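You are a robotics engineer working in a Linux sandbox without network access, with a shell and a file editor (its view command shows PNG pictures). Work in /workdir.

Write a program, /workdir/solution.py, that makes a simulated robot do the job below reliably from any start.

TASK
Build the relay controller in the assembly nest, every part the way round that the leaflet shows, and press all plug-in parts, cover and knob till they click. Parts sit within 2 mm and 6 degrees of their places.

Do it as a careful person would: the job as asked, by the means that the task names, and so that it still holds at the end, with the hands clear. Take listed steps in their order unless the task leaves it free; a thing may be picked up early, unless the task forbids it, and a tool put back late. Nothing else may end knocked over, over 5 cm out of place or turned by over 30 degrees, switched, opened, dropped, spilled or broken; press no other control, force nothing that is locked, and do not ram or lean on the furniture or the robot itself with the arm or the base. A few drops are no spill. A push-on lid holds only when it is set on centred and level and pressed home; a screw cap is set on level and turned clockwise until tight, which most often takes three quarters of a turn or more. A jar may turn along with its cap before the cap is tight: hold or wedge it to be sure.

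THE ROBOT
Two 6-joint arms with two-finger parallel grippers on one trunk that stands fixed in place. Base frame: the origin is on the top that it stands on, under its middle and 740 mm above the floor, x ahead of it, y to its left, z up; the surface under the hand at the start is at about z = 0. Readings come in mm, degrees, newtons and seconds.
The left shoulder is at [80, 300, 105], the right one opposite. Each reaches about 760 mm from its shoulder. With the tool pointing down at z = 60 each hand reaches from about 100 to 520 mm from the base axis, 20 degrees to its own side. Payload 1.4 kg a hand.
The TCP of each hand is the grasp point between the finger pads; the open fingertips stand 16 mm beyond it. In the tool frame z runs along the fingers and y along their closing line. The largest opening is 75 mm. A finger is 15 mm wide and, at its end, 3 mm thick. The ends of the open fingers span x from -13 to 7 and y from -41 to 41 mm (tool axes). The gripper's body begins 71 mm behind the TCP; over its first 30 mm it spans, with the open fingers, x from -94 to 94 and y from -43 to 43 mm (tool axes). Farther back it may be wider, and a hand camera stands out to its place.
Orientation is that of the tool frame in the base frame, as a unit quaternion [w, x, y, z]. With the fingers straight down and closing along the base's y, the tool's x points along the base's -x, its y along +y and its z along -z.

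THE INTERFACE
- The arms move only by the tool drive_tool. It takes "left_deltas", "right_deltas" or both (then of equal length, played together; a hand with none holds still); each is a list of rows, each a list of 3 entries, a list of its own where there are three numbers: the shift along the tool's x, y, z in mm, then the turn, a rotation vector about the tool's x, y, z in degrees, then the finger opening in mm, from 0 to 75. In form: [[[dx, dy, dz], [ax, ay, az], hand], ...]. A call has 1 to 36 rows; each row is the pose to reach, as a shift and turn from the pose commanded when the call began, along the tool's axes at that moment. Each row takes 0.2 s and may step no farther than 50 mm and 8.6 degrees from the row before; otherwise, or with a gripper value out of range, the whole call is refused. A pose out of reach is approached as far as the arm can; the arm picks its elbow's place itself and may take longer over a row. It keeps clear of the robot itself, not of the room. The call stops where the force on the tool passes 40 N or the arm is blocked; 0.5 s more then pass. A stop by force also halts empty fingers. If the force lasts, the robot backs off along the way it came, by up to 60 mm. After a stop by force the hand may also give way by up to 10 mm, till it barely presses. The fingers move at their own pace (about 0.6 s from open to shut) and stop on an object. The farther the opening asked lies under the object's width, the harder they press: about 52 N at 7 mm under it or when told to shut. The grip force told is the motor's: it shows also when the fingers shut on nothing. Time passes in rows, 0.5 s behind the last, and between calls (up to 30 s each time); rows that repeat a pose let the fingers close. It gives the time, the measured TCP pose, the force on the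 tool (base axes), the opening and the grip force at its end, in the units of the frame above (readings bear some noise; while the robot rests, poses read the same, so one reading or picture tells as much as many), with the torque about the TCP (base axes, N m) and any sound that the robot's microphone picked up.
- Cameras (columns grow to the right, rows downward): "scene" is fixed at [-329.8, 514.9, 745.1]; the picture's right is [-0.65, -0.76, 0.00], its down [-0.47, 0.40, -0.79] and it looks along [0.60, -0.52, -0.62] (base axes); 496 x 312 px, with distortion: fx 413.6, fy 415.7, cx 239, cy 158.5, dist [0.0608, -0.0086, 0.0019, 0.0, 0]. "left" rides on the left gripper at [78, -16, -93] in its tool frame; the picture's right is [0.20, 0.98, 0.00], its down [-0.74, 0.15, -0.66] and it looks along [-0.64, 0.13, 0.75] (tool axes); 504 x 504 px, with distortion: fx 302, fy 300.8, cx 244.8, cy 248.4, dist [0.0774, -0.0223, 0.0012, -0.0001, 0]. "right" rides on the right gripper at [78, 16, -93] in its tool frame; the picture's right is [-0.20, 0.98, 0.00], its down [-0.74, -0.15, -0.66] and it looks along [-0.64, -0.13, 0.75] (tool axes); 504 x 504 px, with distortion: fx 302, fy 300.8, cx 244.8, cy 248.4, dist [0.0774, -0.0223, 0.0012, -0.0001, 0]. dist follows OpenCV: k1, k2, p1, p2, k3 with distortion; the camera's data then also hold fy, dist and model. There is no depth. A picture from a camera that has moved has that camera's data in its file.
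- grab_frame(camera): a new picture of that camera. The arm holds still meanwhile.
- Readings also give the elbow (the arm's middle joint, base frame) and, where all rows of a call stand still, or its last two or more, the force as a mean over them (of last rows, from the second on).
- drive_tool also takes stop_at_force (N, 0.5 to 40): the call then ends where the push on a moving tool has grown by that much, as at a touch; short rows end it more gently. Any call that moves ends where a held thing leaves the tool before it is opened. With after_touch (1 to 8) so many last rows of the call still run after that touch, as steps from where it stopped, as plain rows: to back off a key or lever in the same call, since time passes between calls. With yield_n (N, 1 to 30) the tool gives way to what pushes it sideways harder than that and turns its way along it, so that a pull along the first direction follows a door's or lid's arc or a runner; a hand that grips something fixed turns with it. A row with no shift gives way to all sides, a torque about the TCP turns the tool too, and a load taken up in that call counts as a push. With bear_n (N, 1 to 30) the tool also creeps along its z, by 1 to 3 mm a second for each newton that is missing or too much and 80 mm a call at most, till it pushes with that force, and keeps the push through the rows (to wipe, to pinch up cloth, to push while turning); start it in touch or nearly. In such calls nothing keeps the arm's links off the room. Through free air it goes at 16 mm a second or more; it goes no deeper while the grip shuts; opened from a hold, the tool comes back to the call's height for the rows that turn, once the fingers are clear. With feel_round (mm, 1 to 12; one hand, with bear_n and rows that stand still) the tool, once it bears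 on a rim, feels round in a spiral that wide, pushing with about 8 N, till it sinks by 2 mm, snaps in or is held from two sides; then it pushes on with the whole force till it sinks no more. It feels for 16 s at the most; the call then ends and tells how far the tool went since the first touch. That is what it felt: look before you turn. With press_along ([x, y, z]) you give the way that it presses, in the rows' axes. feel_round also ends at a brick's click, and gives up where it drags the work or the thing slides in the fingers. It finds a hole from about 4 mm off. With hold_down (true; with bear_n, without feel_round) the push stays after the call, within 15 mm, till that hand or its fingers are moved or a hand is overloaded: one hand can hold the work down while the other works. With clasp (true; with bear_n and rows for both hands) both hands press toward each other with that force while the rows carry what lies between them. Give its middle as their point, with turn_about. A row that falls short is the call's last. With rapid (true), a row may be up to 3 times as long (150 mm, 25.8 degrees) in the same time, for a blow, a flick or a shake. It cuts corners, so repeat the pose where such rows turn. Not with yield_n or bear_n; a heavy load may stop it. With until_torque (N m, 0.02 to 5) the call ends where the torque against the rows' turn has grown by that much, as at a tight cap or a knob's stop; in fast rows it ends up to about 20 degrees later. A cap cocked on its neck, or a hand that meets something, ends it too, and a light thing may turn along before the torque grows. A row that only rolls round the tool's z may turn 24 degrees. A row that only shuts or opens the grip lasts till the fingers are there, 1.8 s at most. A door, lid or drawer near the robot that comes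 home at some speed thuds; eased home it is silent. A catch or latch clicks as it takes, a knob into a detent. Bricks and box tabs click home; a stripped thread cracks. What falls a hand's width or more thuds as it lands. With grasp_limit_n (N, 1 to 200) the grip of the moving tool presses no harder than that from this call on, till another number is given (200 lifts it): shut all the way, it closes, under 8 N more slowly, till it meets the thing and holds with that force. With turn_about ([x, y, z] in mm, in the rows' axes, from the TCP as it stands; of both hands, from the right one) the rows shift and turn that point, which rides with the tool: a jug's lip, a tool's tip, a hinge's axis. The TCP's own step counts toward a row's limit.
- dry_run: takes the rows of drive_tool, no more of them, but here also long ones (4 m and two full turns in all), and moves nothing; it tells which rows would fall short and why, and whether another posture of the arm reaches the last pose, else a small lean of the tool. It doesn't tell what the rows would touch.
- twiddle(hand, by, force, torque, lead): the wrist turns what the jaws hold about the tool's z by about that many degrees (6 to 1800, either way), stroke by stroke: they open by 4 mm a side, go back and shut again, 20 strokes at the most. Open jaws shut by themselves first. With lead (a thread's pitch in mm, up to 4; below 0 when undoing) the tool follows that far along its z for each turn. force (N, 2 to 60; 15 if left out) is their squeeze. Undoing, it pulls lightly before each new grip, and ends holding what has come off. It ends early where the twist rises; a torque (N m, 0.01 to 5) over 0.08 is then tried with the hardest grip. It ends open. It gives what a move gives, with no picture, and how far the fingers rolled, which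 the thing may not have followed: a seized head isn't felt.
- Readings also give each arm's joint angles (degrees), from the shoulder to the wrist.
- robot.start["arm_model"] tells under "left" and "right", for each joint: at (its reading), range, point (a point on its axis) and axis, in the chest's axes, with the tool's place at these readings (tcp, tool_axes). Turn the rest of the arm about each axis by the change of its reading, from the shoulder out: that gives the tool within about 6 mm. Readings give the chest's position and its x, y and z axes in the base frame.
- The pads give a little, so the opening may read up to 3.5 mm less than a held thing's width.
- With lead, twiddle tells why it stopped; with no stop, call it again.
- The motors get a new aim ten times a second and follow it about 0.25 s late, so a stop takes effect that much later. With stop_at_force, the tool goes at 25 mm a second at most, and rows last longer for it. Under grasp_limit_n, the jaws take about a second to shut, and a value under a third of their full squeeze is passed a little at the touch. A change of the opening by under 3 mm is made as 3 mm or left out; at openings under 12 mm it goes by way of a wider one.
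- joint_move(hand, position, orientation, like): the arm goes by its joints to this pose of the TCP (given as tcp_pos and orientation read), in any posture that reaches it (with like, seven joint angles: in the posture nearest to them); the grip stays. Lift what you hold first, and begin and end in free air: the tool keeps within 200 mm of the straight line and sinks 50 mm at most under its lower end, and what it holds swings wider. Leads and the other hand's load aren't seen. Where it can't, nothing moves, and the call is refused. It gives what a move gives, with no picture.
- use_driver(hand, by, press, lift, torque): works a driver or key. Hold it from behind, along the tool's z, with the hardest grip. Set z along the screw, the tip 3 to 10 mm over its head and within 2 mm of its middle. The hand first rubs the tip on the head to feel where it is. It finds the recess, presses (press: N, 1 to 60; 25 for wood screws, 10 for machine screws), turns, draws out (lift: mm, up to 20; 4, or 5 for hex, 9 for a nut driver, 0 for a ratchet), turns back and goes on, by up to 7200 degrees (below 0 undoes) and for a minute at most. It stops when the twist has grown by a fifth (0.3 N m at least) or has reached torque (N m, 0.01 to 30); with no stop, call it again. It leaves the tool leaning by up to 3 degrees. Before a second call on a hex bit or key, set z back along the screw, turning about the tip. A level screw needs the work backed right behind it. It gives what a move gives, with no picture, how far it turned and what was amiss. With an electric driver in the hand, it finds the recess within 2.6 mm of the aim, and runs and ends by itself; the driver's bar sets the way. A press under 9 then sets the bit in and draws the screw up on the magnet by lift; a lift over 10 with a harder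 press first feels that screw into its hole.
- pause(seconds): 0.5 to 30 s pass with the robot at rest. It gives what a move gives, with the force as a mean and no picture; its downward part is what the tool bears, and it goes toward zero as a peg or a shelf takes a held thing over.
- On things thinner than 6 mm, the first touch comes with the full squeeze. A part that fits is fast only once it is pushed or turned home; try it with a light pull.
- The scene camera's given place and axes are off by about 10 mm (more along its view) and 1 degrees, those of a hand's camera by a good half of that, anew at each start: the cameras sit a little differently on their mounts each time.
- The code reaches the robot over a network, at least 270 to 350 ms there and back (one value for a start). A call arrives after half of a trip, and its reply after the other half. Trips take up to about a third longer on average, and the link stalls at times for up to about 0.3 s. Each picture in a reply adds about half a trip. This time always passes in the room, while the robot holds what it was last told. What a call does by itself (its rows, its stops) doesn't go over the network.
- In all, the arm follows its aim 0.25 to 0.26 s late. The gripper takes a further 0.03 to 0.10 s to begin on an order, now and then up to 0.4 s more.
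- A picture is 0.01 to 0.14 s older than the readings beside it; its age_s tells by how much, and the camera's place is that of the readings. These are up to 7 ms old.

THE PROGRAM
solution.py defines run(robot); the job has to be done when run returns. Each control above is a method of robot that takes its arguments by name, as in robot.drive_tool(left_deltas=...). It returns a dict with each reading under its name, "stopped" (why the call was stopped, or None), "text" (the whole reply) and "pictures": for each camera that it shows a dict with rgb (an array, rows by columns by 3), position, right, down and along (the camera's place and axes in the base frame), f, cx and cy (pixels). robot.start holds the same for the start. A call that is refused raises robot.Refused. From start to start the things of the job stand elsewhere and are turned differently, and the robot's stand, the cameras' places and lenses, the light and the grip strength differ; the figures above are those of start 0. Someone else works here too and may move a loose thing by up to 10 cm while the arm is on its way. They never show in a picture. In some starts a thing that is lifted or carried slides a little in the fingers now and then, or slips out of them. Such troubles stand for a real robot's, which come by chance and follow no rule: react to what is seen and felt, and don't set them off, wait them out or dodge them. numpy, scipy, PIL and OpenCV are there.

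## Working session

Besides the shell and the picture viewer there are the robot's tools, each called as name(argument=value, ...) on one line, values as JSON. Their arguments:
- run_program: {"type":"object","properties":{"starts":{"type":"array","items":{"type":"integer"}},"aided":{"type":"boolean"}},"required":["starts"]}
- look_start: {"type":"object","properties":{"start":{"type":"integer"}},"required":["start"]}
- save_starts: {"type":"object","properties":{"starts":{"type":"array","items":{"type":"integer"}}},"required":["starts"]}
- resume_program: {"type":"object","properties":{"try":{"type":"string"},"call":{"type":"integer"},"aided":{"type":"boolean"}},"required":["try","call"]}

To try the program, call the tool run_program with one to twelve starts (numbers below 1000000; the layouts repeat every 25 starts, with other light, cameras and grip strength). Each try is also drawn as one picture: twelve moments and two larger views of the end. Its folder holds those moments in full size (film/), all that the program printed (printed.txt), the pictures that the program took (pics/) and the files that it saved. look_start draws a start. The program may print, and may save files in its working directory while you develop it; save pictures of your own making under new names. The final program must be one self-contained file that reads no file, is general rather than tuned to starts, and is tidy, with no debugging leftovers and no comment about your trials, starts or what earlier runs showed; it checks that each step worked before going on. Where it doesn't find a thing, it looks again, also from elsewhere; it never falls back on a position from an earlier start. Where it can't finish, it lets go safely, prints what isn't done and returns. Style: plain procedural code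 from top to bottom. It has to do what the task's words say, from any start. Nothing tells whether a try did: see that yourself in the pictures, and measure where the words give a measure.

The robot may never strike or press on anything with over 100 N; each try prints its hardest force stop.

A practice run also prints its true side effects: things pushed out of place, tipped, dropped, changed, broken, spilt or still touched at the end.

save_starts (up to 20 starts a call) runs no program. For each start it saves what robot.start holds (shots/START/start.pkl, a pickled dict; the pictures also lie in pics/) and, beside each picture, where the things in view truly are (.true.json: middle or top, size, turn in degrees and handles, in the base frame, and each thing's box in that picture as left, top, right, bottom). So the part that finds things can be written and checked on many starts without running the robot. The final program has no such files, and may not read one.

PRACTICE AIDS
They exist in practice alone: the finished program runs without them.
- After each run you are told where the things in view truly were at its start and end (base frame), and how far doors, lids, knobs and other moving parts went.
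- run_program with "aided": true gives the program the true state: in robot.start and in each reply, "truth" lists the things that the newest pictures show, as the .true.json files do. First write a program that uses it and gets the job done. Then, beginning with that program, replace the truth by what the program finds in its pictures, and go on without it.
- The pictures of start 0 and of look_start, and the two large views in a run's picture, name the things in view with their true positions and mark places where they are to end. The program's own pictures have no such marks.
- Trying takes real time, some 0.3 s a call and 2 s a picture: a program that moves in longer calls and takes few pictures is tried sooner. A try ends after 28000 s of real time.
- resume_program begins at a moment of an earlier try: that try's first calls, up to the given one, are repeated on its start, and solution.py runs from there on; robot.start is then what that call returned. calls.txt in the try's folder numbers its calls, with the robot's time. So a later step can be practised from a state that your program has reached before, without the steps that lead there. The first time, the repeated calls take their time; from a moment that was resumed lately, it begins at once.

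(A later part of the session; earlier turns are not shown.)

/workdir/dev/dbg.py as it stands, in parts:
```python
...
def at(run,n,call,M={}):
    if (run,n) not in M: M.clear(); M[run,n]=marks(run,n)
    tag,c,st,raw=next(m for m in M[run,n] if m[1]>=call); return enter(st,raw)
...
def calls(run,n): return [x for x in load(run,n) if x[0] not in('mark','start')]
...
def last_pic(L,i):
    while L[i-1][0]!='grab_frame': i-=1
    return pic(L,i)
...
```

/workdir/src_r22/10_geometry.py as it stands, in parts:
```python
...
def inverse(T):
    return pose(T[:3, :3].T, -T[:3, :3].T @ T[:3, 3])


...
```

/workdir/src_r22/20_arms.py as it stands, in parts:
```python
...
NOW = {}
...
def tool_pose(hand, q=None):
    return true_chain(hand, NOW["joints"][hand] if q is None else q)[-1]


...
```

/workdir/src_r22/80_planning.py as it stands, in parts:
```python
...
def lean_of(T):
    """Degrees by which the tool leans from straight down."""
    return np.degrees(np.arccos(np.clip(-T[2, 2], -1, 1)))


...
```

```bash
cd /workdir && cat src/20_arms.py src/60_motion.py
```

```text
# ---------------------------------------------------------------- the arms

SIDE = {"left": 1, "right": -1}
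OTHER = {"left": "right", "right": "left"}
LOWEST = np.radians([-148, -88, 2, -88, 2, -118])
HIGHEST = np.radians([173, 118, 175, 88, 178, 118])
JOINT_AXES = [2, 1, 1, 1, 0, 2]
SHOULDER, UPPER_ARM, FOREARM, WRIST, HAND = 20, 264, (-60, 0, 245), 74, (44, 0, 166.3)
LINK_MASSES = [(1, (0, 0, 132), 1.4), (2, (-30, 0, 122), 1.0), (3, (0, 0, 37), 0.45),
               (5, (0, 0, 16), 0.4), (5, (9, 0, 86), 0.8)]
MOUNT = {hand: pose(nearest_rotation(np.array([[0.2027 * s, -0.7387, -0.6428], [0.9792, 0.1529 * s, 0.1330 * s],
                                               [0, -0.6564, 0.7544]])), (77.5, -16 * s, -92.8))
         for hand, s in SIDE.items()}
SAG = np.radians([0, 0.035, 0.1, 0.33, 0.66, 0.07])

# What is learnt about each arm: its stand's pose, joint offsets, sag per N m and the camera's seat.
STAND, OFFSETS, GIVE, SEAT = slice(0, 6), slice(6, 12), slice(12, 18), slice(18, 24)

# Everything that the program knows at the moment; filled in by begin().
NOW = {}


def joint_signs(hand):
    return np.array([-SIDE[hand], 1, 1, 1, -SIDE[hand], -SIDE[hand]])


def chain(hand, q):
    """The frames of the six joints and of the tool, for an arm that is exactly as read."""
    angles = joint_signs(hand) * (q - [0, 0, 0, 0, np.pi / 2, 0])
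    places = [(60, 300 * SIDE[hand], 105), (SHOULDER, 0, 0), (0, 0, UPPER_ARM), FOREARM, (0, 0, WRIST), (0, 0, 0)]
    frames = [np.eye(4)]
    for axis, angle, place in zip(JOINT_AXES, angles, places):
        frames.append(frames[-1] @ hinge(axis, angle, place))
    return np.array(frames[1:] + [frames[-1] @ shift(*HAND)])


def unchain(hand, T, slack=0.0):
    """The joint angles of chain() for a tool pose, or None if it is too far off."""
    wrist = T[:3, 3] - T[:3, :3] @ HAND - (60, 300 * SIDE[hand], 105)
    heading = np.arctan2(wrist[1], wrist[0])
    R = hinge(2, -heading)[:3, :3] @ T[:3, :3]
    pitch = np.arctan2(R[0, 2], R[2, 2])
    out = np.hypot(wrist[0], wrist[1]) - SHOULDER - WRIST * np.sin(pitch)
    up = wrist[2] - WRIST * np.cos(pitch)
    forearm = np.hypot(FOREARM[0], FOREARM[2])
    cosine = (out ** 2 + up ** 2 - UPPER_ARM ** 2 - forearm ** 2) / (2 * UPPER_ARM * forearm)
    if abs(cosine) > 1 + slack:
        return None
    bend = np.arccos(np.clip(cosine, -1, 1))
    lean = np.arctan2(out, up) - np.arctan2(forearm * np.sin(bend), UPPER_ARM + forearm * np.cos(bend))
    elbow = bend - np.arctan2(FOREARM[0], FOREARM[2])
    nod = (pitch - lean - elbow + np.pi) % (2 * np.pi) - np.pi
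    angles = [heading, lean, elbow, nod, np.arcsin(np.clip(-R[1, 2], -1, 1)), np.arctan2(R[1, 0], R[1, 1])]
    return joint_signs(hand) * angles + [0, 0, 0, 0, np.pi / 2, 0]


def joint_axes(hand, frames):
    return frames[np.arange(6), :3, JOINT_AXES] * joint_signs(hand)[:, None]


def gravity_torques(hand, q):
    """N m on each joint from the arm's own weight."""
    frames = chain(hand, q)
    axes = joint_axes(hand, frames)
    torques = np.zeros(6)
    for link, centre, mass in LINK_MASSES:
        lever = (frames[link, :3, :3] @ centre + frames[link, :3, 3] - frames[:6, :3, 3])[:link + 1]
        torques[:link + 1] += 0.00981 * mass * (axes[:link + 1, 1] * lever[:, 0] - axes[:link + 1, 0] * lever[:, 1])
    return torques


def reading_error(hand, q):
    learnt = NOW["learnt"][hand]
    return learnt[OFFSETS] + learnt[GIVE] * gravity_torques(hand, q)


def true_chain(hand, q):
    """Where the joints and the tool are in the world when the joints read q."""
    return twist(NOW["learnt"][hand][STAND]) @ chain(hand, q + reading_error(hand, q))


def tool_pose(hand, q=None):
    return true_chain(hand, NOW["joints"][hand] if q is None else q)[-1]


def camera_seat(hand):
    return MOUNT[hand] @ twist(NOW["learnt"][hand][SEAT])


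def wrist_radius(q):
    """How far the wrist is ahead of the shoulder's upright axis; the robot can't follow a path across that axis."""
    upper, fore, last = np.cumsum(q[1:4])
    return SHOULDER + UPPER_ARM * np.sin(upper) + FOREARM[0] * np.cos(fore) + FOREARM[2] * np.sin(fore) + WRIST * np.sin(last)


def spare(q):
    """Degrees left to the nearest joint limit, to an elbow so straight that the arm sways, or to the shoulder's axis."""
    return np.degrees(min((q - LOWEST).min(), (HIGHEST - q).min(), q[2] - np.radians(40), (wrist_radius(q) - 55) / 200))


def joints_for(hand, T, margin=2.0):
    """The joint readings at which the tool truly has pose T, or None if that is out of reach."""
    true = unchain(hand, inverse(twist(NOW["learnt"][hand][STAND])) @ T)
    if true is None or spare(true) < margin - 8:
        return None
    q = true - reading_error(hand, true - reading_error(hand, true))
    return q if spare(q) >= margin else None


def read_pose(reply, hand):
    w, x, y, z = reply[hand + "_orientation"]
    return pose(Rotation.from_quat([x, y, z, w]).as_matrix(), reply[hand + "_tcp_pos"])


def note(reply):
    NOW["reply"] = reply
    NOW["clicks"] += any(sound in str(reply.get("heard")) for sound in ("snap", "click"))
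    say("      heard", reply["heard"]) if "heard" in reply else None
    for hand in SIDE:
        NOW["joints"][hand] = unchain(hand, read_pose(reply, hand), slack=1)
        NOW["gap"][hand] = reply[hand + "_finger_gap"]
    return reply


def in_between(hand, path):
    """The joint path cut up into steps that drive_tool takes as rows, slower near both ends."""
    fine = [a + (b - a) * f for a, b in zip(path, path[1:]) for f in np.arange(1, 41) / 40]
    fine = np.array([path[0]] + fine)
    tools = [chain(hand, q)[-1] for q in fine]
    lengths = [max(mm / 44, degrees / 7.8, 1e-6) for mm, degrees in map(apart, tools, tools[1:])]
    way = np.concatenate([[0], np.cumsum(lengths)])
    steps = np.minimum(1.0, np.minimum(np.arange(1, 999) * 0.4, 1))
    count = next(n for n in range(1, 999) if np.minimum(steps[:n], steps[:n][::-1]).sum() >= way[-1])
    marks = np.cumsum(np.minimum(steps[:count], steps[:count][::-1]))
    return list(np.stack([np.interp(marks / marks[-1] * way[-1], way, joint) for joint in fine.T], 1))


def send(rows, opening=None, **options):
    """Commands rows of joint angles for one or both hands; tells why the motion was cut short, if it was."""
    for hand, path in rows.items():
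        mm, degrees = apart(chain(hand, NOW["command"][hand])[-1], chain(hand, path[0])[-1])
        rows[hand] = [*np.linspace(NOW["command"][hand], path[0], int(max(mm / 45, degrees / 8)) + 2)[1:], *path[1:]]
    count = max(map(len, rows.values()))
    for first in range(0, count, 36):
        arguments, ends = {}, {}
        for hand, path in rows.items():
            if opening is not None:
                NOW["opening"][hand] = opening
            back = inverse(chain(hand, NOW["command"][hand])[-1])
            part = [path[min(i, len(path) - 1)] for i in range(first, min(first + 36, count))]
            steps = [untwist(back @ chain(hand, q)[-1]) for q in part]
            arguments[hand + "_deltas"] = [[s[:3].tolist(), np.degrees(s[3:]).tolist(), float(NOW["opening"][hand])]
                                           for s in steps]
            ends[hand] = part[-1]
        stopped = note(NOW["robot"].drive_tool(**arguments, **options))["stopped"]
        if stopped:
            say("      stopped:", stopped)
            for hand in rows:
                restate(hand)
            return stopped
        NOW["command"].update(ends)
    return None


def restate(hand):
    """Commands the pose that the hand is read at, so that the robot and the program agree on the command."""
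    reply = NOW["reply"]
    NOW["command"][hand], NOW["trim"][hand] = NOW["joints"][hand], np.zeros(6)
    try:
        note(NOW["robot"].joint_move(hand=hand, position=reply[hand + "_tcp_pos"], orientation=reply[hand + "_orientation"],
                                     like=reply[hand + "_joint angles"]))
    except NOW["robot"].Refused as refusal:
        print(f"The {hand} arm keeps its old command: {refusal}")


def begin(robot):
    NOW.clear()
    NOW.update(robot=robot, joints={}, gap={}, opening={}, things={}, held={}, registered={}, sightings=[], misses=[], clicks=0, doubt=0,
               chance=np.random.default_rng(0), balance={hand: np.ones(3) for hand in SIDE}, trim={hand: np.zeros(6) for hand in SIDE},
               learnt={hand: np.concatenate([np.zeros(12), SAG, np.zeros(6)]) for hand in SIDE})
    note(robot.start)
    NOW["command"] = dict(NOW["joints"])
    NOW["opening"] = {hand: min(75, round(NOW["gap"][hand])) for hand in SIDE}
# ---------------------------------------------------------------- moving

class Trouble(Exception):
    """A step went wrong, and has to be tried again."""


class NoWay(Trouble):
    """An arm can't get there without touching something."""


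LEVERS = np.array([450, 420, 330, 220, 150, 110])
FRICTION = np.radians([0.18, 0.22, 0.2, 0.3, 0.25, 0.25])
STIFFNESS = np.array([80, 80, 80, 30, 16, 15])
PARKINGS = np.radians([[turn, lean, 80 - lean, 80, 90, 0] for lean in (-28, -10) for turn in (-25, -55, -85)])


def stride(a, b):
    """About how many mm the arm sweeps between two sets of joint angles."""
    return np.linalg.norm((np.asarray(b) - a) * LEVERS, axis=-1)


def route(hand, goal, margin):
    """A path of joint angles from the hand's command to a goal that keeps some margin from everything, or None."""
    start, chance = NOW["command"][hand], NOW["chance"]
    table = np.vstack([surroundings(floor=1.6 * margin), table_of(arm_bulks(OTHER[hand], NOW["joints"][OTHER[hand]]))])
    ends = [(q, arm_leeways(hand, q, table, 60) - 1.5) for q in (start, goal)]

    def spare_room(q):
        needed = np.min([np.minimum(room + margin ** 2 / 2400 * stride(q, end), margin) for end, room in ends], 0)
        return min((arm_leeways(hand, q, table, 60) - needed).min(), wrist_radius(q) - 45)

    def clear(a, b):
        done, length = 0, stride(a, b) + 1e-6
        while done < length:
            room = spare_room(a + (b - a) * done / length)
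            if room < 0:
                return False
            done += 5 + 0.8 * room
        return True

    if clear(start, goal):
        return [start, goal]
    vias = [joints_for(hand, T) for q in (start, goal) for tool in [tool_pose(hand, q)]
            for T in (tool @ shift(z=-50), raised(tool, 45), raised(tool, 100))]
    vias += [(start + goal) / 2 - np.radians([0, lift, 0, 0, 0, 0]) for lift in (8, 20)]
    trees = [[start]], [[goal]]
    for attempt in range(100):
        via = vias[attempt] if attempt < len(vias) else (chance.dirichlet([0.6, 0.6, 0.4]) @ [start, goal, PARKINGS[0]]
                                                        + chance.normal(0, chance.uniform(0.05, 0.4), 6))
        if via is None or spare(via) < 2 or spare_room(via) < 0:
            continue
        links = [next((path for path in sorted(tree, key=lambda p: stride(p[-1], via))[:3] if clear(path[-1], via)), None) for tree in trees]
        if all(links):
            path, short = links[0] + [via] + links[1][::-1], [0]
            while short[-1] < len(path) - 1:
                short.append(next(k for k in range(len(path) - 1, 0, -1) if k == short[-1] + 1 or clear(path[short[-1]], path[k])))
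            return [path[k] for k in short]
        for tree, path in zip(trees, links):
            if path:
                tree.append(path + [via])
    return None


def travel(hand, goal, opening=None):
    """Goes through free air to some joint angles, after parking the other arm if it is in the way."""
    other = OTHER[hand]
    ends = [table_of(arm_bulks(hand, q)) for q in (NOW["joints"][hand], goal)]

    def room(q):
        return min(leeway(arm_bulks(other, q), table, 80) for table in ends)

    if other not in NOW["held"] and room(NOW["joints"][other]) < 70:
        clear = [q for q in PARKINGS if arm_leeways(other, q, surroundings()).min() > 25]
        best = max(clear + [NOW["joints"][other]], key=room)
        if room(best) > room(NOW["joints"][other]) + 10:
            drive(other, best)
    if other not in NOW["held"] and route(hand, goal, 22) is None and stride(NOW["joints"][other], PARKINGS).min() > 30:
        drive(other, PARKINGS[0])
    drive(hand, goal, opening)


def drive(hand, goal, opening=None):
    path = next(filter(None, (route(hand, goal, margin) for margin in (22, 14, 8))), None)
    if path is None:
        raise NoWay(f"there is no clear way for the {hand} arm")
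    NOW["trim"][hand] = np.zeros(6)
    stopped = send({hand: [row for leg in zip(path, path[1:]) for row in in_between(hand, leg)]}, opening)
    if not stopped and stride(NOW["joints"][hand], goal) > 8:
        say("   short by", round(stride(NOW["joints"][hand], goal)))
        restate(hand)
        if stride(NOW["joints"][hand], goal) < 60:
            stopped = send({hand: in_between(hand, [NOW["joints"][hand], goal])})
    if stopped or stride(NOW["joints"][hand], goal) > 14:
        restate(hand)
        raise Trouble(f"the {hand} arm was stopped on its way: {stopped}")


def line_rows(hand, T, step):
    """Rows that take the tool straight to T, about step mm at a time, each leading by the joints' friction."""
    first = NOW["joints"][hand]
    origin = tool_pose(hand)
    change = untwist(inverse(origin) @ T)
    count = int(max(np.linalg.norm(change[:3]) / step, np.degrees(np.linalg.norm(change[3:])) / min(6, step / 2))) + 1
    rows = [joints_for(hand, origin @ twist(change * (k + 1) / count), -0.5) for k in range(count)]
    if any(q is None for q in rows):
        raise Trouble(f"the {hand} arm can't reach that far")
    return [q + NOW["trim"][hand] + FRICTION * np.tanh((q - first) / np.radians(0.15)) for q in rows]


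def glide(hand, T, step=12, opening=None, **options):
    return send({hand: line_rows(hand, T, step)}, opening, **options)


def settle(hand, T, points, slack, axis=(0, 0, 1)):
    """Goes to a tool pose nearby, again and again till some points of the tool frame stray from an axis by less than slack."""
    for _ in range(7):
        if glide(hand, T, 9):
            raise Trouble(f"the {hand} hand was stopped")
        miss = moved(T, points) - moved(tool_pose(hand), points)
        if np.linalg.norm(miss - 0.6 * np.outer(miss @ axis, axis), axis=1).max() < slack:
            break
        NOW["trim"][hand] = (0.85 * NOW["trim"][hand] + 0.35 * (joints_for(hand, T, -1) - NOW["joints"][hand])).clip(-0.015, 0.015)
    say("   settled", _, miss.mean(0))


def bend(hand, q, point):
    """The change of the joints' command with which a point of the tool frame presses straight down with 1 N."""
    frames = true_chain(hand, q)
    torques = np.cross(joint_axes(hand, frames), moved(frames[-1], point) - frames[:6, :3, 3]) @ (0, 0, -0.001)
    return torques * (1 / STIFFNESS + SAG)


def push(hand, point, forces):
    """Presses straight down at a point of the tool frame, with one force after the other till it clicks, and lets off again."""
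    start, per_newton, reached = NOW["command"][hand], bend(hand, NOW["joints"][hand], point), 0
    for force in forces:
        ramp = [*np.linspace(reached, force, int((force - reached) / 4) + 2)[1:], force]
        if send({hand: [start + newtons * per_newton for newtons in ramp]}):
            return
        reached = force
        say("   push", force, NOW["reply"][hand + "_contact_force"])
        if NOW["clicks"] or np.linalg.norm(NOW["reply"][hand + "_contact_force"]) > 34:
            break
    send({hand: [start + share * reached * per_newton for share in (0.7, 0.4, 0.15)]})
    restate(hand)


def set_jaws(hand, opening, **options):
    send({hand: [NOW["command"][hand]]}, opening, **options)
    for _ in range(3):
        before = NOW["gap"][hand]
        if abs(before - opening) < 2.5:
            break
        send({hand: [NOW["command"][hand]]})
        if abs(NOW["gap"][hand] - before) < 0.5:
            break


DOWN = pitched(180)
STANCES = [pose(Rotation.from_rotvec(np.radians(tilt) * np.array([np.cos(way), np.sin(way), 0])).as_matrix()) @ yawed(yaw) @ DOWN
           for tilt, ways in ((0, 1), (18, 6), (36, 8), (54, 8), (72, 8)) for way in np.arange(ways) * 2 * np.pi / ways
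           for yaw in range(0, 360, 24)]


AIMS = unit(np.array([(0, -0.4, 1), (-0.42, -0.35, 1), (0.42, -0.35, 1), (-0.5, 0.05, 1), (0.5, 0.05, 1)]))


def viewpoints(hands, target, distance, dislike, avoid=()):
    """Some hands with joint angles, the best first, for a clear view of a point in the free part of the picture.

    dislike gives a cost, in mm of travel, for the direction from the point to the camera.
    avoid are more (bulk, pose) to keep clear of and to look past.
    """
    options, found = [], []
    for hand, aim, stance in itertools.product(hands, AIMS, STANCES):
        camera = stance @ camera_seat(hand)
        toward = -camera[:3, :3] @ aim
        if toward[2] > 0.35:
            cost = dislike(toward) + 200 * abs(aim[0])
            options += [(cost + 600 * abs(far - 1), hand, stance, target + toward * distance * far - camera[:3, 3])
                        for far in (0.85, 1, 1.2, 1.5, 1.9)]
    tall = [(SHAPES[t["kind"]]["bulk"], t["pose"]) for t in NOW["things"].values() if SHAPES[t["kind"]]["corners"][-1, 2] > 36]
    table = np.vstack([surroundings(), table_of([(FIXTURES, np.eye(4)), *avoid])])
    blockers = table_of([(bulk, T) for bulk, T in [(FIXTURES, np.eye(4)), *avoid, *tall]
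                         if bulk["padding"] or np.linalg.norm((T @ bulk["middle"])[:3] - target) > 90])
    for cost, hand, stance, place in sorted(options, key=lambda option: option[0]):
        T = pose(stance[:3, :3], place)
        q = joints_for(hand, T, 4) if place[2] > 35 else None
        if q is not None:
            eye = (T @ camera_seat(hand))[:, 3]
            sight = np.linspace(np.append(target + 50 * unit(eye[:3] - target), 1), eye, 30)
            if (blockers @ sight.T).max(1).min() > 5 and arm_leeways(hand, q, np.vstack([table, PILLARS[OTHER[hand]]["planes"]])).min() > 22:
                found.append((cost + 0.45 * stride(q, NOW["joints"][hand]), hand, q))
        if len(found) == 40 or found and cost > min(option[0] for option in found):
            break
    return [option[1:] for option in sorted(found, key=lambda option: option[0])]


def go_to_one(postures, opening=None):
    """Goes to the first of some (hand, joint angles) that there is a way to; gives that hand, or None."""
    for hand, q in postures[:1] + postures[1::4][:3]:
        try:
            travel(hand, q, opening)
            return hand
        except NoWay:
            continue
    return None


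def look_at(target, distance, dislike=lambda toward: 300 * abs(toward[2] - 0.9)):
    hand = go_to_one(viewpoints([hand for hand in SIDE if hand not in NOW["held"]], np.array(target, float), distance, dislike))
    if hand is None:
        raise Trouble("there is no place to look from")
    return snap(hand)
```

```bash
cd /workdir && cat src/80_planning.py src/85_handling.py
```

```text
# ---------------------------------------------------------------- planning grasps
# A grasp is a dict: the tool's pose in the thing's frame, the width between the jaws, and a cost.

def pinches(aims, closing, width, angles, cost=0):
    """Grasps that put the pads on some points, close along x (0) or y (1) and lean by some angles from the top."""
    return [dict(tool=shift(*aim) @ yawed(90 - 90 * closing) @ pitched(angle) @ yawed(flip) @ DOWN @ shift(z=-11), width=width,
                 cost=cost + 0.3 * np.hypot(*aim[:2]) + 4 * any(aim[:2])) for aim in aims for angle in angles for flip in (0, 180)]


def toppler_grasps(kind):
    """Grasps of the top, with which the part can be built in, then of the middle and of the foot, then from top to foot."""
    half, top = SHAPES[kind]["half"], SHAPES[kind]["corners"][-1, 2]
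    grasps = pinches([(x, 0, top - 3.5) for x in (0, -2.5, 2.5)], 1, 2 * half[1], range(-36, 37, 9))
    grasps += pinches([(0, 0, top - 1.5)], 1, 2 * half[1], range(-36, 37, 9), 10)
    grasps += pinches([(0, 0, top - 3.5)], 0, 2 * half[0], range(-36, 37, 9), 25)
    grasps += [grasp for closing in (1, 0) for z, cost in [(top - 11, 0), (0.4 * top - 3.8, 3)]
               for grasp in pinches([(0, 0, z)], closing, 2 * half[closing], range(0, 360, 15), cost + 25 * (1 - closing))]
    return grasps + [dict(grasp, tool=shift(0, 10 if kind == "fuse" else 6.5, top / 2) @ hinge(0, np.pi / 2) @ grasp["tool"])
                     for grasp in pinches([(0, 0, 0)], 1, top, range(0, 360, 15), 80)]


LEANS = range(-60, 61, 10)
GRASPS = {kind: toppler_grasps(kind) for kind in TOPPLERS}
GRASPS.update(
    base=pinches([(x, 0, 7.5) for x in (0, -35, 35, -70, 70, -93, 93)], 1, 56, LEANS),
    board=pinches([(14.4, 0, 18)], 1, 27.4, LEANS) + pinches([(-88, 0, 11)], 1, 32, LEANS) + pinches([(88, 0, 11)], 1, 25, LEANS),
    cover=pinches([(x, 0, z) for x, z in ((0, 25), (-35, 25), (35, 25), (-64, 29), (64, 29), (-94, 8), (94, 8))], 1, 56, LEANS),
    display=pinches([(0, 0, 9.5)], 1, 44, LEANS) + pinches([(0, 0, 9.5), (0, -14, 9.5), (0, 14, 11)], 0, 40, LEANS, 10),
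    knob=[dict(grasp, tool=yawed(yaw) @ grasp["tool"]) for yaw in range(0, 180, 20) for grasp in pinches([(0, 0, 10)], 1, 19.5, LEANS)])
HOVER = 32
KEEP_FREE = make_bulk([box(130, 50, (0, 50))], 500)


def lean_of(T):
    """Degrees by which the tool leans from straight down."""
    return np.degrees(np.arccos(np.clip(-T[2, 2], -1, 1)))


def strain(hand, T, gap, table, ways, lenient=False):
    """How awkward it is for the tool to be at T and at some poses on its way there; None where it can't be."""
    if lean_of(T) > 66:
        return None
    postures = [joints_for(hand, P, 3 - 1.5 * lenient) for P in [T] + ways]
    if any(q is None for q in postures):
        return None
    room = min(leeway(gripper_bulks(hand, P, gap), table, 4) for P in [T] + ways)
    links, gripper = link_bulks(true_chain(hand, postures[0])), gripper_bulks(hand, T, gap)
    if (room < 0.9 - lenient or leeway(links[2:], table) < 5 or leeway(gripper, table_of(links[:2])) < 8
            or leeway(gripper + links, table_of([(PILLARS[OTHER[hand]], np.eye(4))])) < 15):
        return None
    return 0.6 * lean_of(T) + 2 * max(0, 15 - min(map(spare, postures))) + 3 * (4 - room)


def ways_to_take(thing, T, hands=tuple(SIDE)):
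    """The ways in which a thing at T can be taken, the best first: grasps with their hand and opening."""
    table, own = surroundings([thing]), table_of([(SHAPES[thing["kind"]]["bulk"], np.eye(4))])
    ways = []
    for grasp, hand in itertools.product(GRASPS[thing["kind"]], hands):
        tool = T @ grasp["tool"]
        if lean_of(tool) > 66 or joints_for(hand, tool @ shift(z=-2), 2) is None:
            continue
        for back, extra in [(0, 13), (2, 13), (0, 7), (2, 7), (3.5, 10)]:
            local = grasp["tool"] @ shift(z=-back)
            if leeway(gripper_bulks(hand, T @ local, grasp["width"] + extra)[:4], table, 2) > 0.9:
                cost = strain(hand, T @ local, grasp["width"] + extra, table, [T @ local @ shift(z=-HOVER), raised(T @ local, 25)])
                if cost is not None and leeway(gripper_bulks(hand, local, grasp["width"] + 2), own) > 0.2:
                    ways.append(dict(grasp, tool=local, hand=hand, opening=grasp["width"] + extra,
                                     cost=grasp["cost"] + cost + 2 * back + 13 - extra + NOW["chance"].uniform(0, NOW["doubt"])))
                break
    return sorted(ways, key=lambda way: way["cost"])


def way_held(hand):
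    thing = NOW["held"][hand]
    return dict(hand=hand, tool=inverse(thing["grip"]), width=thing["width"], cost=0, held=True)


def placing_strain(thing, way, T, height):
    """The strain of lowering a thing that is held in some way to T, from some height, and of letting go of it there."""
    tool = T @ way["tool"]
    return strain(way["hand"], tool, way["width"] + 6, surroundings([thing]), [raised(tool, height), tool @ shift(z=-20)], "held" in way)


def seating_strain(thing, way, seat, height):
    """The strain of building a thing in, or None if it can't be built in as it is held."""
    tool, pads, lenient = seat @ way["tool"], moved(way["tool"], np.array([0, 0, 11])), "held" in way
    if lean_of(tool) > 38 + 8 * lenient or np.hypot(*pads[:2]) > 37 + 8 * lenient:
        return None
    table, gripper = surroundings([thing]), gripper_bulks(way["hand"], tool, way["width"] - 3)
    room, body_room = leeway(gripper[:4], table, 6), leeway(gripper[4:], table, 20)
    cost = placing_strain(thing, way, seat, height) if room > 1.8 - 0.8 * lenient and body_room > 8 - 5 * lenient else None
    sight = np.linspace(raised(seat, 8)[:, 3], (tool @ camera_seat(way["hand"]))[:, 3], 40)[3:]
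    hidden = (table @ sight.T).max(1).min() < 2.5
    return cost if cost is None else cost + 8 * (6 - room) + 2 * (20 - body_room) + 15 * hidden


MEETING_PLACES = [(290, 0, 190), (240, 0, 220), (300, 70, 170), (300, -70, 170), (340, 0, 240)]


def meeting(thing, giving, taking):
    """Where a thing can pass from one hand to the other, or None."""
    giver, taker = giving["hand"], taking["hand"]
    for back in (0, 12, HOVER):
        if leeway(gripper_bulks(taker, taking["tool"] @ shift(z=-back), taking["width"] + 10),
                  table_of(gripper_bulks(giver, giving["tool"], giving["width"])), 6) < (2.5 if "held" in giving else 4):
            return None
    options = []
    for place, stance in itertools.product(MEETING_PLACES, STANCES):
        T = pose(stance[:3, :3] @ taking["tool"][:3, :3].T, place)
        if lean_of(T @ giving["tool"]) < 105:
            postures = [unchain(giver, T @ giving["tool"]), unchain(taker, T @ taking["tool"])]
            if all(q is not None and spare(q) > 6 for q in postures):
                options.append((-min(25, *map(spare, postures)) + 0.01 * stride(postures[0], PARKINGS[0]), len(options), T))
    table = surroundings([thing], 20)
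    for _, _, T in sorted(options)[:25]:
        postures = [(way["hand"], joints_for(way["hand"], T @ way["tool"] @ shift(z=-back), 4))
                    for way in (giving, taking) for back in (0, HOVER + 5)]
        if all(q is not None and arm_leeways(hand, q, table).min() > 20 for hand, q in postures):
            links = [link_bulks(true_chain(hand, q)) for hand, q in postures[::2]]
            if min(leeway(links[k], table_of(arm_bulks(*postures[2 - 2 * k]))) for k in (0, 1)) > 25:
                return T
    return None


def plan_carry(thing, ways, seat, height):
    """One of some ways to hold a thing that gets it into its seat, and where and how to pass it on if that is needed."""
    direct = [(way["cost"] + 2 * cost, k, cost) for k, way in enumerate(ways)
              for cost in [seating_strain(thing, way, seat, height)] if cost is not None]
    _, best, least = min(direct, default=(0, None, np.inf))
    if thing["kind"] in TOPPLERS and not (direct and NOW["held"]) and least > 35:
        takers = [dict(grasp, hand=hand, opening=grasp["width"] + 10) for grasp in GRASPS[thing["kind"]][:72] for hand in SIDE]
        takers = [dict(way, cost=way["cost"] + cost + NOW["chance"].uniform(0, NOW["doubt"] / 2))
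                  for way in takers for cost in [seating_strain(thing, way, seat, height)] if cost is not None and cost < least - 25]
        pairs = [(giving, taking) for giving in ways for taking in takers if giving["hand"] != taking["hand"] and giving["cost"] < 75]
        for giving, taking in sorted(pairs, key=lambda pair: pair[0]["cost"] + 2 * pair[1]["cost"])[:400]:
            place = meeting(thing, giving, taking)
            if place is not None:
                return giving, place, taking
    return (ways[best], None, None) if direct else None


def free_places(thing, rest):
    """Poses in which a thing could rest on the mat, clear of the nest and of everything else; the handiest first."""
    shape, nest = SHAPES[thing["kind"]], NOW["things"]["nest"]["pose"]
    table = np.vstack([surroundings([thing], -100), table_of([(KEEP_FREE, nest)])])
    places = []
    for x, y, yaw in NOW["chance"].uniform((170, -450, 0), (560, 450, 360), (700, 3)):
        T = shift(x, y) @ yawed(yaw) @ shift(*-moved(rest, shape["middle"])[:2]) @ rest
        room = leeway([(shape["bulk"], T)], table, 50)
        if room > 14 and (np.abs(moved(inverse(nest), T[:3, 3])[:2]) < (450, 240)).all():
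            places.append((abs(x - 330) + 0.5 * abs(y) - 6 * room, len(places), T))
    return [T for _, _, T in sorted(places)]


def plan_move(thing, ways, seat, height):
    """One of some ways to hold a thing and a free place to lay it: one from which it can go to its seat, if possible."""
    fallback, tested = None, 0
    for T in free_places(thing, min(RESTS[thing["kind"]], key=lambda rest: lean_of(rest @ ways[0]["tool"]) - 30 * (rest[2, 0] != 0))):
        move = next(((way, raised(T, drop)) for drop in (0, 2.5, 5) for way in ways
                     if placing_strain(thing, way, raised(T, drop), 25) is not None), None)
        if move:
            fallback, tested = fallback or move, tested + 1
            if plan_carry(thing, ways_to_take(thing, T), seat, height):
                return move
        if tested > 12:
            break
    return fallback


def plan_release(thing, way):
    """The way that a thing is held in, and a free place to set it down with the tool upright, even if it topples there."""
    upright = DOWN @ inverse(way["tool"])
    lowest = min(-18, (upright @ SHAPES[thing["kind"]]["bulk"]["skin"])[2].min())
    places = free_places(thing, raised(upright, 1.5 - lowest))
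    return next(((way, T) for T in places if placing_strain(thing, way, T, 25) is not None), None)


def top_of(thing):
    """The spot on a thing to press on."""
    shape, T = SHAPES[thing["kind"]], thing["pose"]
    spot = {"board": (14.4, 0, 26.3), "display": (0, 11, 20.3)}.get(thing["kind"])
    return moved(T, np.array(spot)) if spot else np.append(middle_of(thing)[:2], moved(T, shape["corners"])[:, 2].max())


def plan_touch(thing, spot, step, leans):
    """The best hand and tool pose that put the shut fingertips on a spot of a thing and can then go some step, or None."""
    table, own = surroundings([thing]), table_of([(SHAPES[thing["kind"]]["bulk"], thing["pose"])])
    options = []
    for hand, lean, bearing, roll in itertools.product(SIDE, leans, (0, -20, 20, -50, 50, -90, 90, 180), range(0, 360, 30)):
        heading = np.degrees(np.arctan2(spot[1] - 300 * SIDE[hand], spot[0] - 60))
        T = shift(*spot) @ yawed(heading + bearing) @ pitched(-lean) @ yawed(roll) @ DOWN @ shift(z=-16)
        q = unchain(hand, T)
        if q is not None and spare(q) > -3:
            options.append((0.5 * lean + 2 * max(0, 15 - spare(q)) + NOW["chance"].uniform(0, 1 + NOW["doubt"]), hand, T))
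    for _, hand, T in sorted(options, key=lambda option: option[0]):
        tools = [raised(T, 3), raised(T, 20), shift(*step) @ raised(T, 3)]
        postures = [joints_for(hand, tool, 1) for tool in tools]
        gripper = gripper_bulks(hand, raised(T, 7), 0)
        tips, rest = leeway(gripper[0:4:2], own), leeway(gripper[1:4:2] + gripper[4:], own)
        if 0 < tips < rest - 1.5 and all(q is not None and arm_leeways(hand, q, table, 5, 0).min() > 3 for q in postures):
            return hand, T
    return None


def distance_from_shoulder(point):
    return np.hypot(point[0] - 80, abs(point[1]) - 300)


def plan_drag(thing):
    """A hand, a pose of its shut fingertips on a thing, and a step that drags the thing toward the open mat; or None.

    The fingertips go behind the middle of a tall thing, so that it doesn't tip over.
    """
    bulk, T, table = SHAPES[thing["kind"]]["bulk"], thing["pose"], surroundings([thing], -100)
    room, steps = leeways([(bulk, T)], table, 6), []
    for angle, length in itertools.product(np.radians(range(0, 360, 20)), (40, 75)):
        step = length * np.array([np.cos(angle), np.sin(angle), 0])
        if all((leeways([(bulk, shift(*step * part) @ T)], table, 6) > room - 1).all() for part in (0.25, 0.5, 0.75, 1)):
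            steps.append((abs(distance_from_shoulder(middle_of(thing) + step) - 350) - leeway([(bulk, shift(*step) @ T)], table, 70) + NOW["chance"].uniform(0, NOW["doubt"]), step))
    trail = {"cover": 18, "knob": 6}.get(thing["kind"], 3)
    for _, step in sorted(steps, key=lambda option: option[0])[:8]:
        spots = [top_of(thing) - trail * unit(step) + along * T[:3, 0] for along in ((0, -50, 50) if thing["kind"] == "cover" else (0,))]
        touch = plan_touch(thing, min(spots, key=distance_from_shoulder), step, (0, 15, 30, 42, 50, 56, 62, 68, 75))
        if touch:
            return *touch, step
    return None
# ---------------------------------------------------------------- handling

FINGERTIPS = np.array([(0, 0, 16.0)])


def follow_hands():
    for hand, thing in NOW["held"].items():
        thing["pose"] = tool_pose(hand) @ thing["grip"]


def sight(thing, picture, spread=(2.5, 2.5, 1.5, 1, 1, 2)):
    """A thing's pose as one picture shows it, and the share of its edges that were found."""
    follow_hands()
    T, quality, _ = fit(views_of(thing["name"], [picture]), SHAPES[thing["kind"]], thing["pose"], spread, (7, 4, 2.5, 1.4, 0.8))
    return T, quality


def sight_held(hand, pictures=()):
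    """Learns how a thing sits between the fingers, even if it has slid: from some pictures, or from a new one of that hand.

    Tells whether the thing was seen there.
    """
    firm = (2, 2, 2, 1, 1.5, 1) if pictures else (2, 0.6, 2, 0.7, 0.5, 0.7)
    pictures = pictures or [snap(hand)]
    thing, pads = held_by(hand), tool_pose(hand) @ shift(z=10)
    follow_hands()
    shape, views, fits, stereo = SHAPES[thing["kind"]], views_of(thing["name"], pictures), [], len(pictures) > 1
    line = unit(middle_of(thing) - views[0][1][:3, 3])
    starts = [thing["pose"], thing["pose"], tool_pose(hand) @ thing["first grip"]]
    starts += [shift(*depth * line) @ thing["pose"] for depth in (-4, 4, -8, 8) if stereo]
    starts += [pads @ twist(NOW["chance"].normal(size=6) * (4, 0, 4, 0, 0.15, 0)) @ inverse(pads) @ starts[k % 3] for k in range(9)]
    for attempt, start in enumerate(starts):
        T, quality, sightings = fit(views, shape, start, (3, firm[1], 3, 2, 5, 2) if attempt else firm,
                                    (7, 4, 2.5, 1.4, 0.8), pads, (0.25, 2.5, 0.3))
        doubt = bool(attempt) + (apart(T, thing["pose"])[1] / (10 if stereo else 4)) ** 2
        fits.append((merit(views, shape, T, sightings) - shape["radius"] * doubt, T, quality, sightings))
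        if attempt and least_share(fits[0][3]) > 0.66:
            break
    _, T, quality, sightings = max(fits, key=lambda result: result[0])
    say("   held q %.2f" % quality, [round(float(s["found"] / s["sought"]), 2) for s in sightings], np.round(untwist(inverse(pads) @ T @ inverse(thing["pose"]) @ pads) * [1, 1, 1, 57, 57, 57], 1), len(fits))
    if quality > 0.3:
        thing.update(pose=T, grip=inverse(tool_pose(hand)) @ T)
    return quality > 0.3


def check_held(hand, pictures=()):
    if not sight_held(hand, pictures):
        raise Trouble(f"the {NOW['held'][hand]['name']} doesn't sit between the fingers as it should")


def held_by(hand):
    """The thing that a hand holds. If it has slipped out, it is thought to lie below the hand."""
    thing = NOW["held"][hand]
    if NOW["gap"][hand] < 0.5 * thing["width"]:
        T, table = tool_pose(hand) @ thing["grip"], surroundings()
        del NOW["held"][hand]
        if T[2, 2] < 0.9:
            T = shift(*T[:3, 3]) @ RESTS[thing["kind"]][0]
        while leeway([(SHAPES[thing["kind"]]["bulk"], T)], table) > 0.5:
            T = raised(T, -1)
        record(thing["name"], T)
        raise Trouble(f"the {thing['name']} slipped out of the fingers")
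    return thing


def reach(hand, T, opening=None):
    """Goes through free air to a tool pose."""
    q = joints_for(hand, T, 0)
    if q is None:
        raise Trouble(f"the {hand} arm can't reach that far")
    if stride(q, NOW["joints"][hand]) > 40:
        travel(hand, q, opening)
    else:
        glide(hand, T, opening=opening)


def close_on(thing, way):
    """Brings the open fingers round a thing, by sight, and closes them; gives its pose in the tool frame."""
    hand, T = way["hand"], thing["pose"]
    for _ in range(3):
        reach(hand, T @ way["tool"] @ shift(z=-HOVER), way["opening"])
        T, quality = sight(thing, snap(hand), (4, 4, 4, 0.7, 0.7, 0.7) if "grip" in thing else (2.5, 2.5, 1, 0.7, 0.7, 1.5))
        off = untwist(inverse(tool_pose(hand) @ shift(z=HOVER)) @ T @ way["tool"])
        say("   hover q %.2f" % quality, np.round(off * [1, 1, 1, 57, 57, 57], 1))
        if quality < 0.4:
            raise Trouble(f"the {thing['name']} isn't where it was")
        if np.linalg.norm(off[:2]) < 7:
            break
    tool = T @ way["tool"]
    settle(hand, tool @ shift(z=-19), FINGERTIPS, 1.8, tool[:3, 2])
    for short in (0, 3.5):
        glide(hand, tool @ shift(z=-short), 7)
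        if 2 < apart(tool @ shift(z=-short), tool_pose(hand))[0] < 6:
            glide(hand, tool @ shift(z=-short))
        off = untwist(inverse(tool) @ tool_pose(hand))
        if off[2] < -6 or abs(off[0]) > 4.5:
            break
        set_jaws(hand, 0, grasp_limit_n=45)
        say("   closed", np.round(off * [1, 1, 1, 57, 57, 57], 1), NOW["gap"][hand], way["width"])
        if -4 < NOW["gap"][hand] - way["width"] < 1:
            return shift(-off[0], 0, -off[2]) @ inverse(way["tool"])
        if "grip" not in thing:
            break
        set_jaws(hand, way["opening"])
    draw_back(hand, way["opening"], HOVER)
    raise Trouble(f"the fingers missed the {thing['name']}")


def draw_back(hand, opening, distance):
    set_jaws(hand, opening)
    glide(hand, tool_pose(hand) @ shift(z=-distance))


def take(thing, way):
    """Picks a thing up."""
    hand = way["hand"]
    grip = close_on(thing, way)
    NOW["held"][hand] = record(thing["name"], thing["pose"])
    NOW["held"][hand].update({"grip": grip, "first grip": grip, "width": way["width"]})
    glide(hand, raised(tool_pose(hand), 25))
    check_held(hand)


def pass_on(giver, place, taking):
    """Passes the held thing to the other hand."""
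    thing = held_by(giver)
    reach(giver, place @ inverse(thing["grip"]))
    check_held(giver)
    grip = close_on(thing, taking)
    opening = thing["width"] + 12
    thing.update({"grip": grip, "first grip": grip, "width": taking["width"]})
    NOW["held"] = {taking["hand"]: thing}
    draw_back(giver, opening, HOVER)
    check_held(taking["hand"])


def let_go(hand, T):
    """Opens the fingers and draws them back; the thing is thought to stay at T."""
    thing = NOW["held"].pop(hand)
    placed = record(thing["name"], T)
    draw_back(hand, thing["width"] + 7, 20)
    return placed


def lay_down(hand, T):
    reach(hand, raised(T, 25) @ inverse(held_by(hand)["grip"]))
    sight_held(hand)
    glide(hand, raised(T, -1) @ inverse(held_by(hand)["grip"]), 6)
    let_go(hand, T)


def drag(thing, hand, T, step):
    """Presses on a thing with the shut fingertips and pulls it along."""
    reach(hand, raised(T, 20), 0)
    seen, quality = sight(thing, snap(hand))
    if quality < 0.3:
        raise Trouble(f"the {thing['name']} isn't where it was")
    T = shift(*(seen - thing["pose"])[:3] @ np.append(SHAPES[thing["kind"]]["middle"], 1)) @ T
    settle(hand, raised(T, 9), FINGERTIPS, 2)
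    glide(hand, T, 4)
    rows = line_rows(hand, shift(*step) @ tool_pose(hand), 5)
    rows = [(rows[0], force) for force in (2, 4, 6, 8)] + [(q, 8) for q in rows] + [(rows[-1], force) for force in (8, 5, 2, 0)]
    send({hand: [q + force * bend(hand, q, FINGERTIPS[0]) for q, force in rows]})
    record(thing["name"], shift(*0.85 * step) @ thing["pose"])
    glide(hand, tool_pose(hand) @ shift(z=-20) @ shift(*inverse(T)[:3, 2] * 15))
```

```bash
cd /workdir/dev && cat brief.sh w.sh; cat dbg.py; grep -n "" ../runs/022_start317/dbg.txt | tail -40 | cut -c1-200
```

```text
#!/bin/bash
# brief.sh run [start] : key lines of the logs
for d in /workdir/runs/$(printf %03d $1)_start${2:-*}; do echo "== $d"; python3 - $d <<'P'
import sys,re
out=[];pecks=0;pushes=0
for l in open(sys.argv[1]+'/dbg.txt'):
    l=re.sub(r' +',' ',l.strip()); w=l.split(' ',2)
    if len(w)<3 or not w[0].isdigit(): out.append('\n'+l[:150]); continue
    t=w[2]
    if t.startswith('## lined'): pecks+=1
    elif t.startswith('push 22') or t.startswith('push 8'): pushes+=1
    elif t.startswith('## built'): out.append('=> %s @%s/%ss pecks %d pushes %d\n'%(t[9:].split(' real')[0],w[0],w[1],pecks,pushes)); pecks=pushes=0
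    elif t.startswith('move'): out.append('[%s %s]'%(w[0],'drag' if '(' in t and t.split('(')[0].rstrip().endswith(('[]','None')) else 'move '+' '.join(t.split('(')[0].split()[1:])))
    elif re.match('TROUBLE|stopped|LEFT|CAPPED|REFUSED|Traceback',t): out.append('{%s %s}'%(w[0],t.split(';')[0].replace('TROUBLE ','')[:90]))
    elif t.startswith('heard'): out.append(t[6:])
    elif 'blank' in t: out.append('blank')
print(' '+' '.join(out),'(pecks %d)'%pecks if pecks else '')
P
done
#!/bin/bash
# w.sh run start from to [pattern]
awk -v a=$3 -v b=$4 '$1>=a && $1<=b' /workdir/runs/$(printf %03d $1)_start$2/dbg.txt | grep -E "${5:-watch|push|stopped|heard|TROUBLE|lined}" | sed 's/  */ /g; s/real.*//; s/; the commanded.*//; s/np.float64//g; s/\[ /[/g' | cut -c1-150
from lib import *
import lib,pickle,time,sys
from zoom import zoom,tile,load,frames
np.set_printoptions(precision=2,suppress=True,linewidth=200)
def overlay(pic,scene,cam=None,box=None,s=400,gamma=.8,ks=None,pad=10):
    cam=camera_pose(pic) if cam is None else cam; sc=[(m,inverse(cam)@T) for m,T in scene]
    SS=[edge_samples(pic,*sc[k],sc[:k]+sc[k+1:]) for k in (ks or range(len(sc)))]; SS=[S for S in SS if S is not None]
    if box is None:
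        if SS: p=np.vstack([S['pixels'] for S in SS]); box=np.r_[p.min(0)-pad,p.max(0)+pad].astype(int)
        else: box=np.array([0,0,504,504])
    box=np.array(box)
    if s>50: s=s/max(box[2]-box[0],box[3]-box[1])
    im=zoom(pic['rgb'],[int(b) for b in box],s,gamma,grid=0)
    for S in SS:
        for p,h in zip((S['pixels']-box[:2]+.5)*s-.5,S['coloured']): cv2.circle(im,(int(p[0]*16),int(p[1]*16)),12,(255,0,255) if h else (0,255,255),-1,cv2.LINE_AA,4)
    return im
def label(im,t): cv2.putText(im,str(t),(3,14),0,.5,(255,0,0),1); return im
class Start:
    def __init__(s,L): s.start=L[0][2]
def replay(run,n,tags=None):
    """{tag: (state at the mark, pictures taken since the previous mark)}"""
    L=load(run,n); begin(Start(L)); out={}; raw=[]
    for name,k,r in L[1:]:
        if name=='grab_frame': raw.append((r['pictures'][k['camera']],k['camera'],dict(NOW['joints']),dict(NOW['gap'])))
        elif name=='mark':
            if tags is None or k['tag'] in tags: out[k['tag']]=(r,raw)
            raw=[]
        elif isinstance(r,dict) and 'left_tcp_pos' in r: note(r)
    return out
def enter(state,raw=()):
    NOW.update(pickle.loads(pickle.dumps(state))); keep=dict(NOW['joints']),dict(NOW['gap']); P=[]
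    for p,h,j,g in raw:
        NOW['joints'],NOW['gap']=j,g; P.append(develop(p,h))
    NOW['joints'],NOW['gap']=keep
    return P
def marks(run,n):
    """list of (tag, call, state, raw pictures since the previous mark)"""
    L=load(run,n); begin(Start(L)); out=[]; raw=[]
    for name,k,r in L[1:]:
        if name=='grab_frame': raw.append((r['pictures'][k['camera']],k['camera'],dict(NOW['joints']),dict(NOW['gap'])))
        elif name=='mark': out.append((k['tag'],k['call'],r,raw)); raw=[]
        elif isinstance(r,dict) and 'left_tcp_pos' in r: note(r)
    return out
def at(run,n,call,M={}):
    if (run,n) not in M: M.clear(); M[run,n]=marks(run,n)
    tag,c,st,raw=next(m for m in M[run,n] if m[1]>=call); return enter(st,raw)
def scene_of(*names): return [(SHAPES[NOW['things'][k]['kind']],NOW['things'][k]['pose']) for k in names]
def calls(run,n): return [x for x in load(run,n) if x[0] not in('mark','start')]
def pic(L,i): return label(L[i-1][2]['pictures'][L[i-1][1]['camera']]['rgb'].copy(),i)
def last_pic(L,i):
    while L[i-1][0]!='grab_frame': i-=1
    return pic(L,i)
def asm(T=None):
    nest=NOW['things']['nest']['pose']; T=nest if T is None else T
    return [(SHAPES[t['kind']],T@inverse(nest)@t['pose']) for t in NOW['things'].values() if t['built'] or t['name']=='nest']
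def held(): return [(SHAPES[t['kind']],t['pose']) for t in NOW['held'].values()]
411: 604  1122 move cover ('left', np.float64(60.01578649701871), array([336.81, 414.47,   0.  ])) False
412: 606  1132    hover q 0.81 [ 0.8 -2.8  1.5  0.6 -0.   0.2]
413: 607  1134    settled 0 [ 0.91 -0.41 -1.93]
414: 610  1137    closed [-0.4  1.1 -1.4 -0.3 -0.1 -0.1] 55.7 56
415: 612  1139    held q 0.69 [0.69] [ 0.7 -1.  -0.6 -0.2  0.1 -0.2] 2
416: 614  1144    held q 0.50 [0.5] [-3.4  0.3 12.5  3.  13.4  1.7] 12
417: 614  1144 TROUBLE the left arm can't reach that far
418: 614  1144 ## trouble cover real 1977 cpu 164
419: 616  1148 move cover None False
420: 616  1148 TROUBLE the cover can't be moved
421: 616  1148 ## trouble cover real 1981 cpu 165
422: 618  1150 move cover None False
423: 618  1150 TROUBLE the cover can't be moved
424: 618  1150 ## trouble cover real 1985 cpu 165
425: 620  1153 move cover None False
426: 620  1153 TROUBLE the cover can't be moved
427: 620  1153 ## trouble cover real 1988 cpu 166
428: 622  1156 move cover None False
429: 622  1156 TROUBLE the cover can't be moved
430: 622  1156 ## trouble cover real 1991 cpu 167
431: 624  1158 move cover None False
432: 624  1158 TROUBLE the cover can't be moved
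433: 624  1158 ## trouble cover real 1995 cpu 167
434: 626  1161 move cover None False
435: 626  1161 TROUBLE the cover can't be moved
436: 626  1161 ## trouble cover real 1999 cpu 168
437: 628  1164 move cover None False
438: 628  1164 TROUBLE the cover can't be moved
439: 628  1164 ## trouble cover real 2003 cpu 168
440: 630  1166 move cover None False
441: 630  1166 TROUBLE the cover can't be moved
442: 630  1166 ## trouble cover real 2007 cpu 169
443: 632  1169 move cover None False
444: 632  1169 TROUBLE the cover can't be moved
445: 632  1169 ## trouble cover real 2011 cpu 169
446: 634  1172 move cover None False
447: 636  1174 move cover None False
448: 638  1176 move cover None False
449: 640  1179 move cover None False
450: 640  1179 ## end real 2026 cpu 171
```

```bash
cd /workdir/dev && ./w.sh 22 317 560 616 "." ; python - <<'E'
from dbg import *
L=calls(22,317)
at(22,317,614)
print(np.degrees(NOW['joints']['left']), tool_pose('left'), lean_of(tool_pose('left')))
th=NOW['held']['left']; print(th['pose'], inverse(th['grip']), inverse(th['first grip']))
ims=[last_pic(L,i) for i in (606,612,614)]
cv2.imwrite('../v/a.png',np.hstack(ims)[:,:,::-1])
E
```

```text
 560 991 reg l.nest 335/380 l.base 103/125 l.board 264/372 l.displ 219/312 r.nest 454/570 r.base 89/130 r.board 103/208 r.displ 123/265 [0.2 0.2 0.1] 
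 560 991 held q 0.60 [0.7, 0.47] [-0.1 -0.1 0. 0.1 -0.1 0.1] 16
 560 991 reg l.nest 334/379 l.base 104/125 l.board 267/377 l.displ 223/319 r.nest 454/569 r.base 88/129 r.board 104/208 r.displ 125/262 [0. 0. 0.] [-0
 560 991 watch [0.1 0. 2. -0.9 -0.3 -0.3]
 561 998 heard snap
 561 998 push 22 [-1.1, -0.1, 24.2]
 565 1000 reg l.nest 326/370 l.base 101/124 l.board 263/369 l.displ 218/314 r.nest 444/559 r.base 80/117 r.board 78/189 r.displ 119/264 [-0.2 0.2 0.2]
 565 1000 held q 0.59 [0.7, 0.46] [0.2 -0. -0. -0. 0.1 0. ] 16
 565 1000 reg l.nest 329/373 l.base 102/125 l.board 262/370 l.displ 217/313 r.nest 442/555 r.base 80/116 r.board 76/190 r.displ 120/267 [0.1 0. -0.1] 
 565 1000 watch [-3.1 -0.5 4. -0.7 0.5 -0.5]
 565 1000 final display [-3.13 -0.47 4.04]
 565 1000 ## final display 
 567 1008 ## built display 
 570 1021 cover 1 left q 0.88 lead 1597 [811. 238.2 -0.2] [0.01 0.01 1. ]
 572 1032 cover 2 left q 0.87 lead 2553 [811.4 239.1 -0.2] [0. 0.01 1. ]
 572 1032 flat True 0.87 [811.4 239.1 -0.1] [0. 0.01 1. ]
 572 1032 carry cover None None
 572 1032 move cover [] ('left', (68.0), array([-57.45, 48.21, 0. ]))
 575 1044 settled 0 [-0.06 -0.35 -2.42]
 580 1056 cover 1 left q 0.88 lead 2041 [767. 273.2 0.2] [0. 0.01 1. ]
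 582 1065 cover 2 left q 0.87 lead 2609 [767.6 274.4 0. ] [0. 0. 1.]
 582 1065 flat True 0.87 [767.6 274.4 0. ] [0. 0. 1.]
 582 1065 carry cover None None
 582 1065 move cover [] ('left', (56.0), array([-70.48, 25.65, 0. ]))
 585 1079 settled 0 [0.58 -0.87 -1.97]
 589 1090 short by 8
 592 1092 cover 1 left q 0.88 lead 2638 [715.8 287. 0.3] [0. 0.01 1. ]
 594 1099 cover 2 left q 0.88 lead 3698 [715.7 288.2 0.3] [0. 0.01 1. ]
 594 1099 flat True 0.88 [715.7 288.2 0.3] [0. 0.01 1. ]
 594 1099 carry cover None None
 594 1099 move cover [] ('left', (42.0), array([-70.48, 25.65, 0. ]))
 597 1106 settled 0 [0.14 -0.96 -0.81]
 602 1117 cover 1 left q 0.82 lead 2945 [686.9 298.3 0.7] [-0. 0.01 1. ]
 604 1122 cover 2 left q 0.84 lead 5877 [687.6 298.6 0.6] [0. 0.01 1. ]
 604 1122 flat True 0.84 [687.6 298.6 0.6] [0. 0. 1.]
 604 1122 carry cover None None
 604 1122 move cover ('left', (60.01578649701871), array([336.81, 414.47, 0. ])) False
 606 1132 hover q 0.81 [0.8 -2.8 1.5 0.6 -0. 0.2]
 607 1134 settled 0 [0.91 -0.41 -1.93]
 610 1137 closed [-0.4 1.1 -1.4 -0.3 -0.1 -0.1] 55.7 56
 612 1139 held q 0.69 [0.69] [0.7 -1. -0.6 -0.2 0.1 -0.2] 2
 614 1144 held q 0.50 [0.5] [-3.4 0.3 12.5 3. 13.4 1.7] 12
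 614 1144 TROUBLE the left arm can't reach that far
 614 1144 ## trouble cover 
 616 1148 move cover None False
 616 1148 TROUBLE the cover can't be moved
 616 1148 ## trouble cover 
[  5.24  12.95 112.75  70.69 137.86 107.47] [[  0.08  -0.99  -0.09 339.12]
 [ -0.64  -0.12   0.76 370.48]
 [ -0.76  -0.    -0.65  58.29]
 [  0.     0.     0.     1.  ]] 49.53572511970009
[[ -0.06  -1.    -0.03 336.39]
 [  0.97  -0.07   0.24 417.76]
 [ -0.24  -0.02   0.97  11.52]
 [  0.     0.     0.     1.  ]] [[ -0.44  -0.05   0.89 -57.27]
 [ -0.02   1.     0.05  -0.43]
 [ -0.9    0.    -0.45  33.92]
 [  0.     0.     0.     1.  ]] [[ -0.64   0.     0.77 -44.23]
 [  0.     1.     0.     0.  ]
 [ -0.77   0.    -0.64  33.22]
 [  0.     0.     0.     1.  ]]
```

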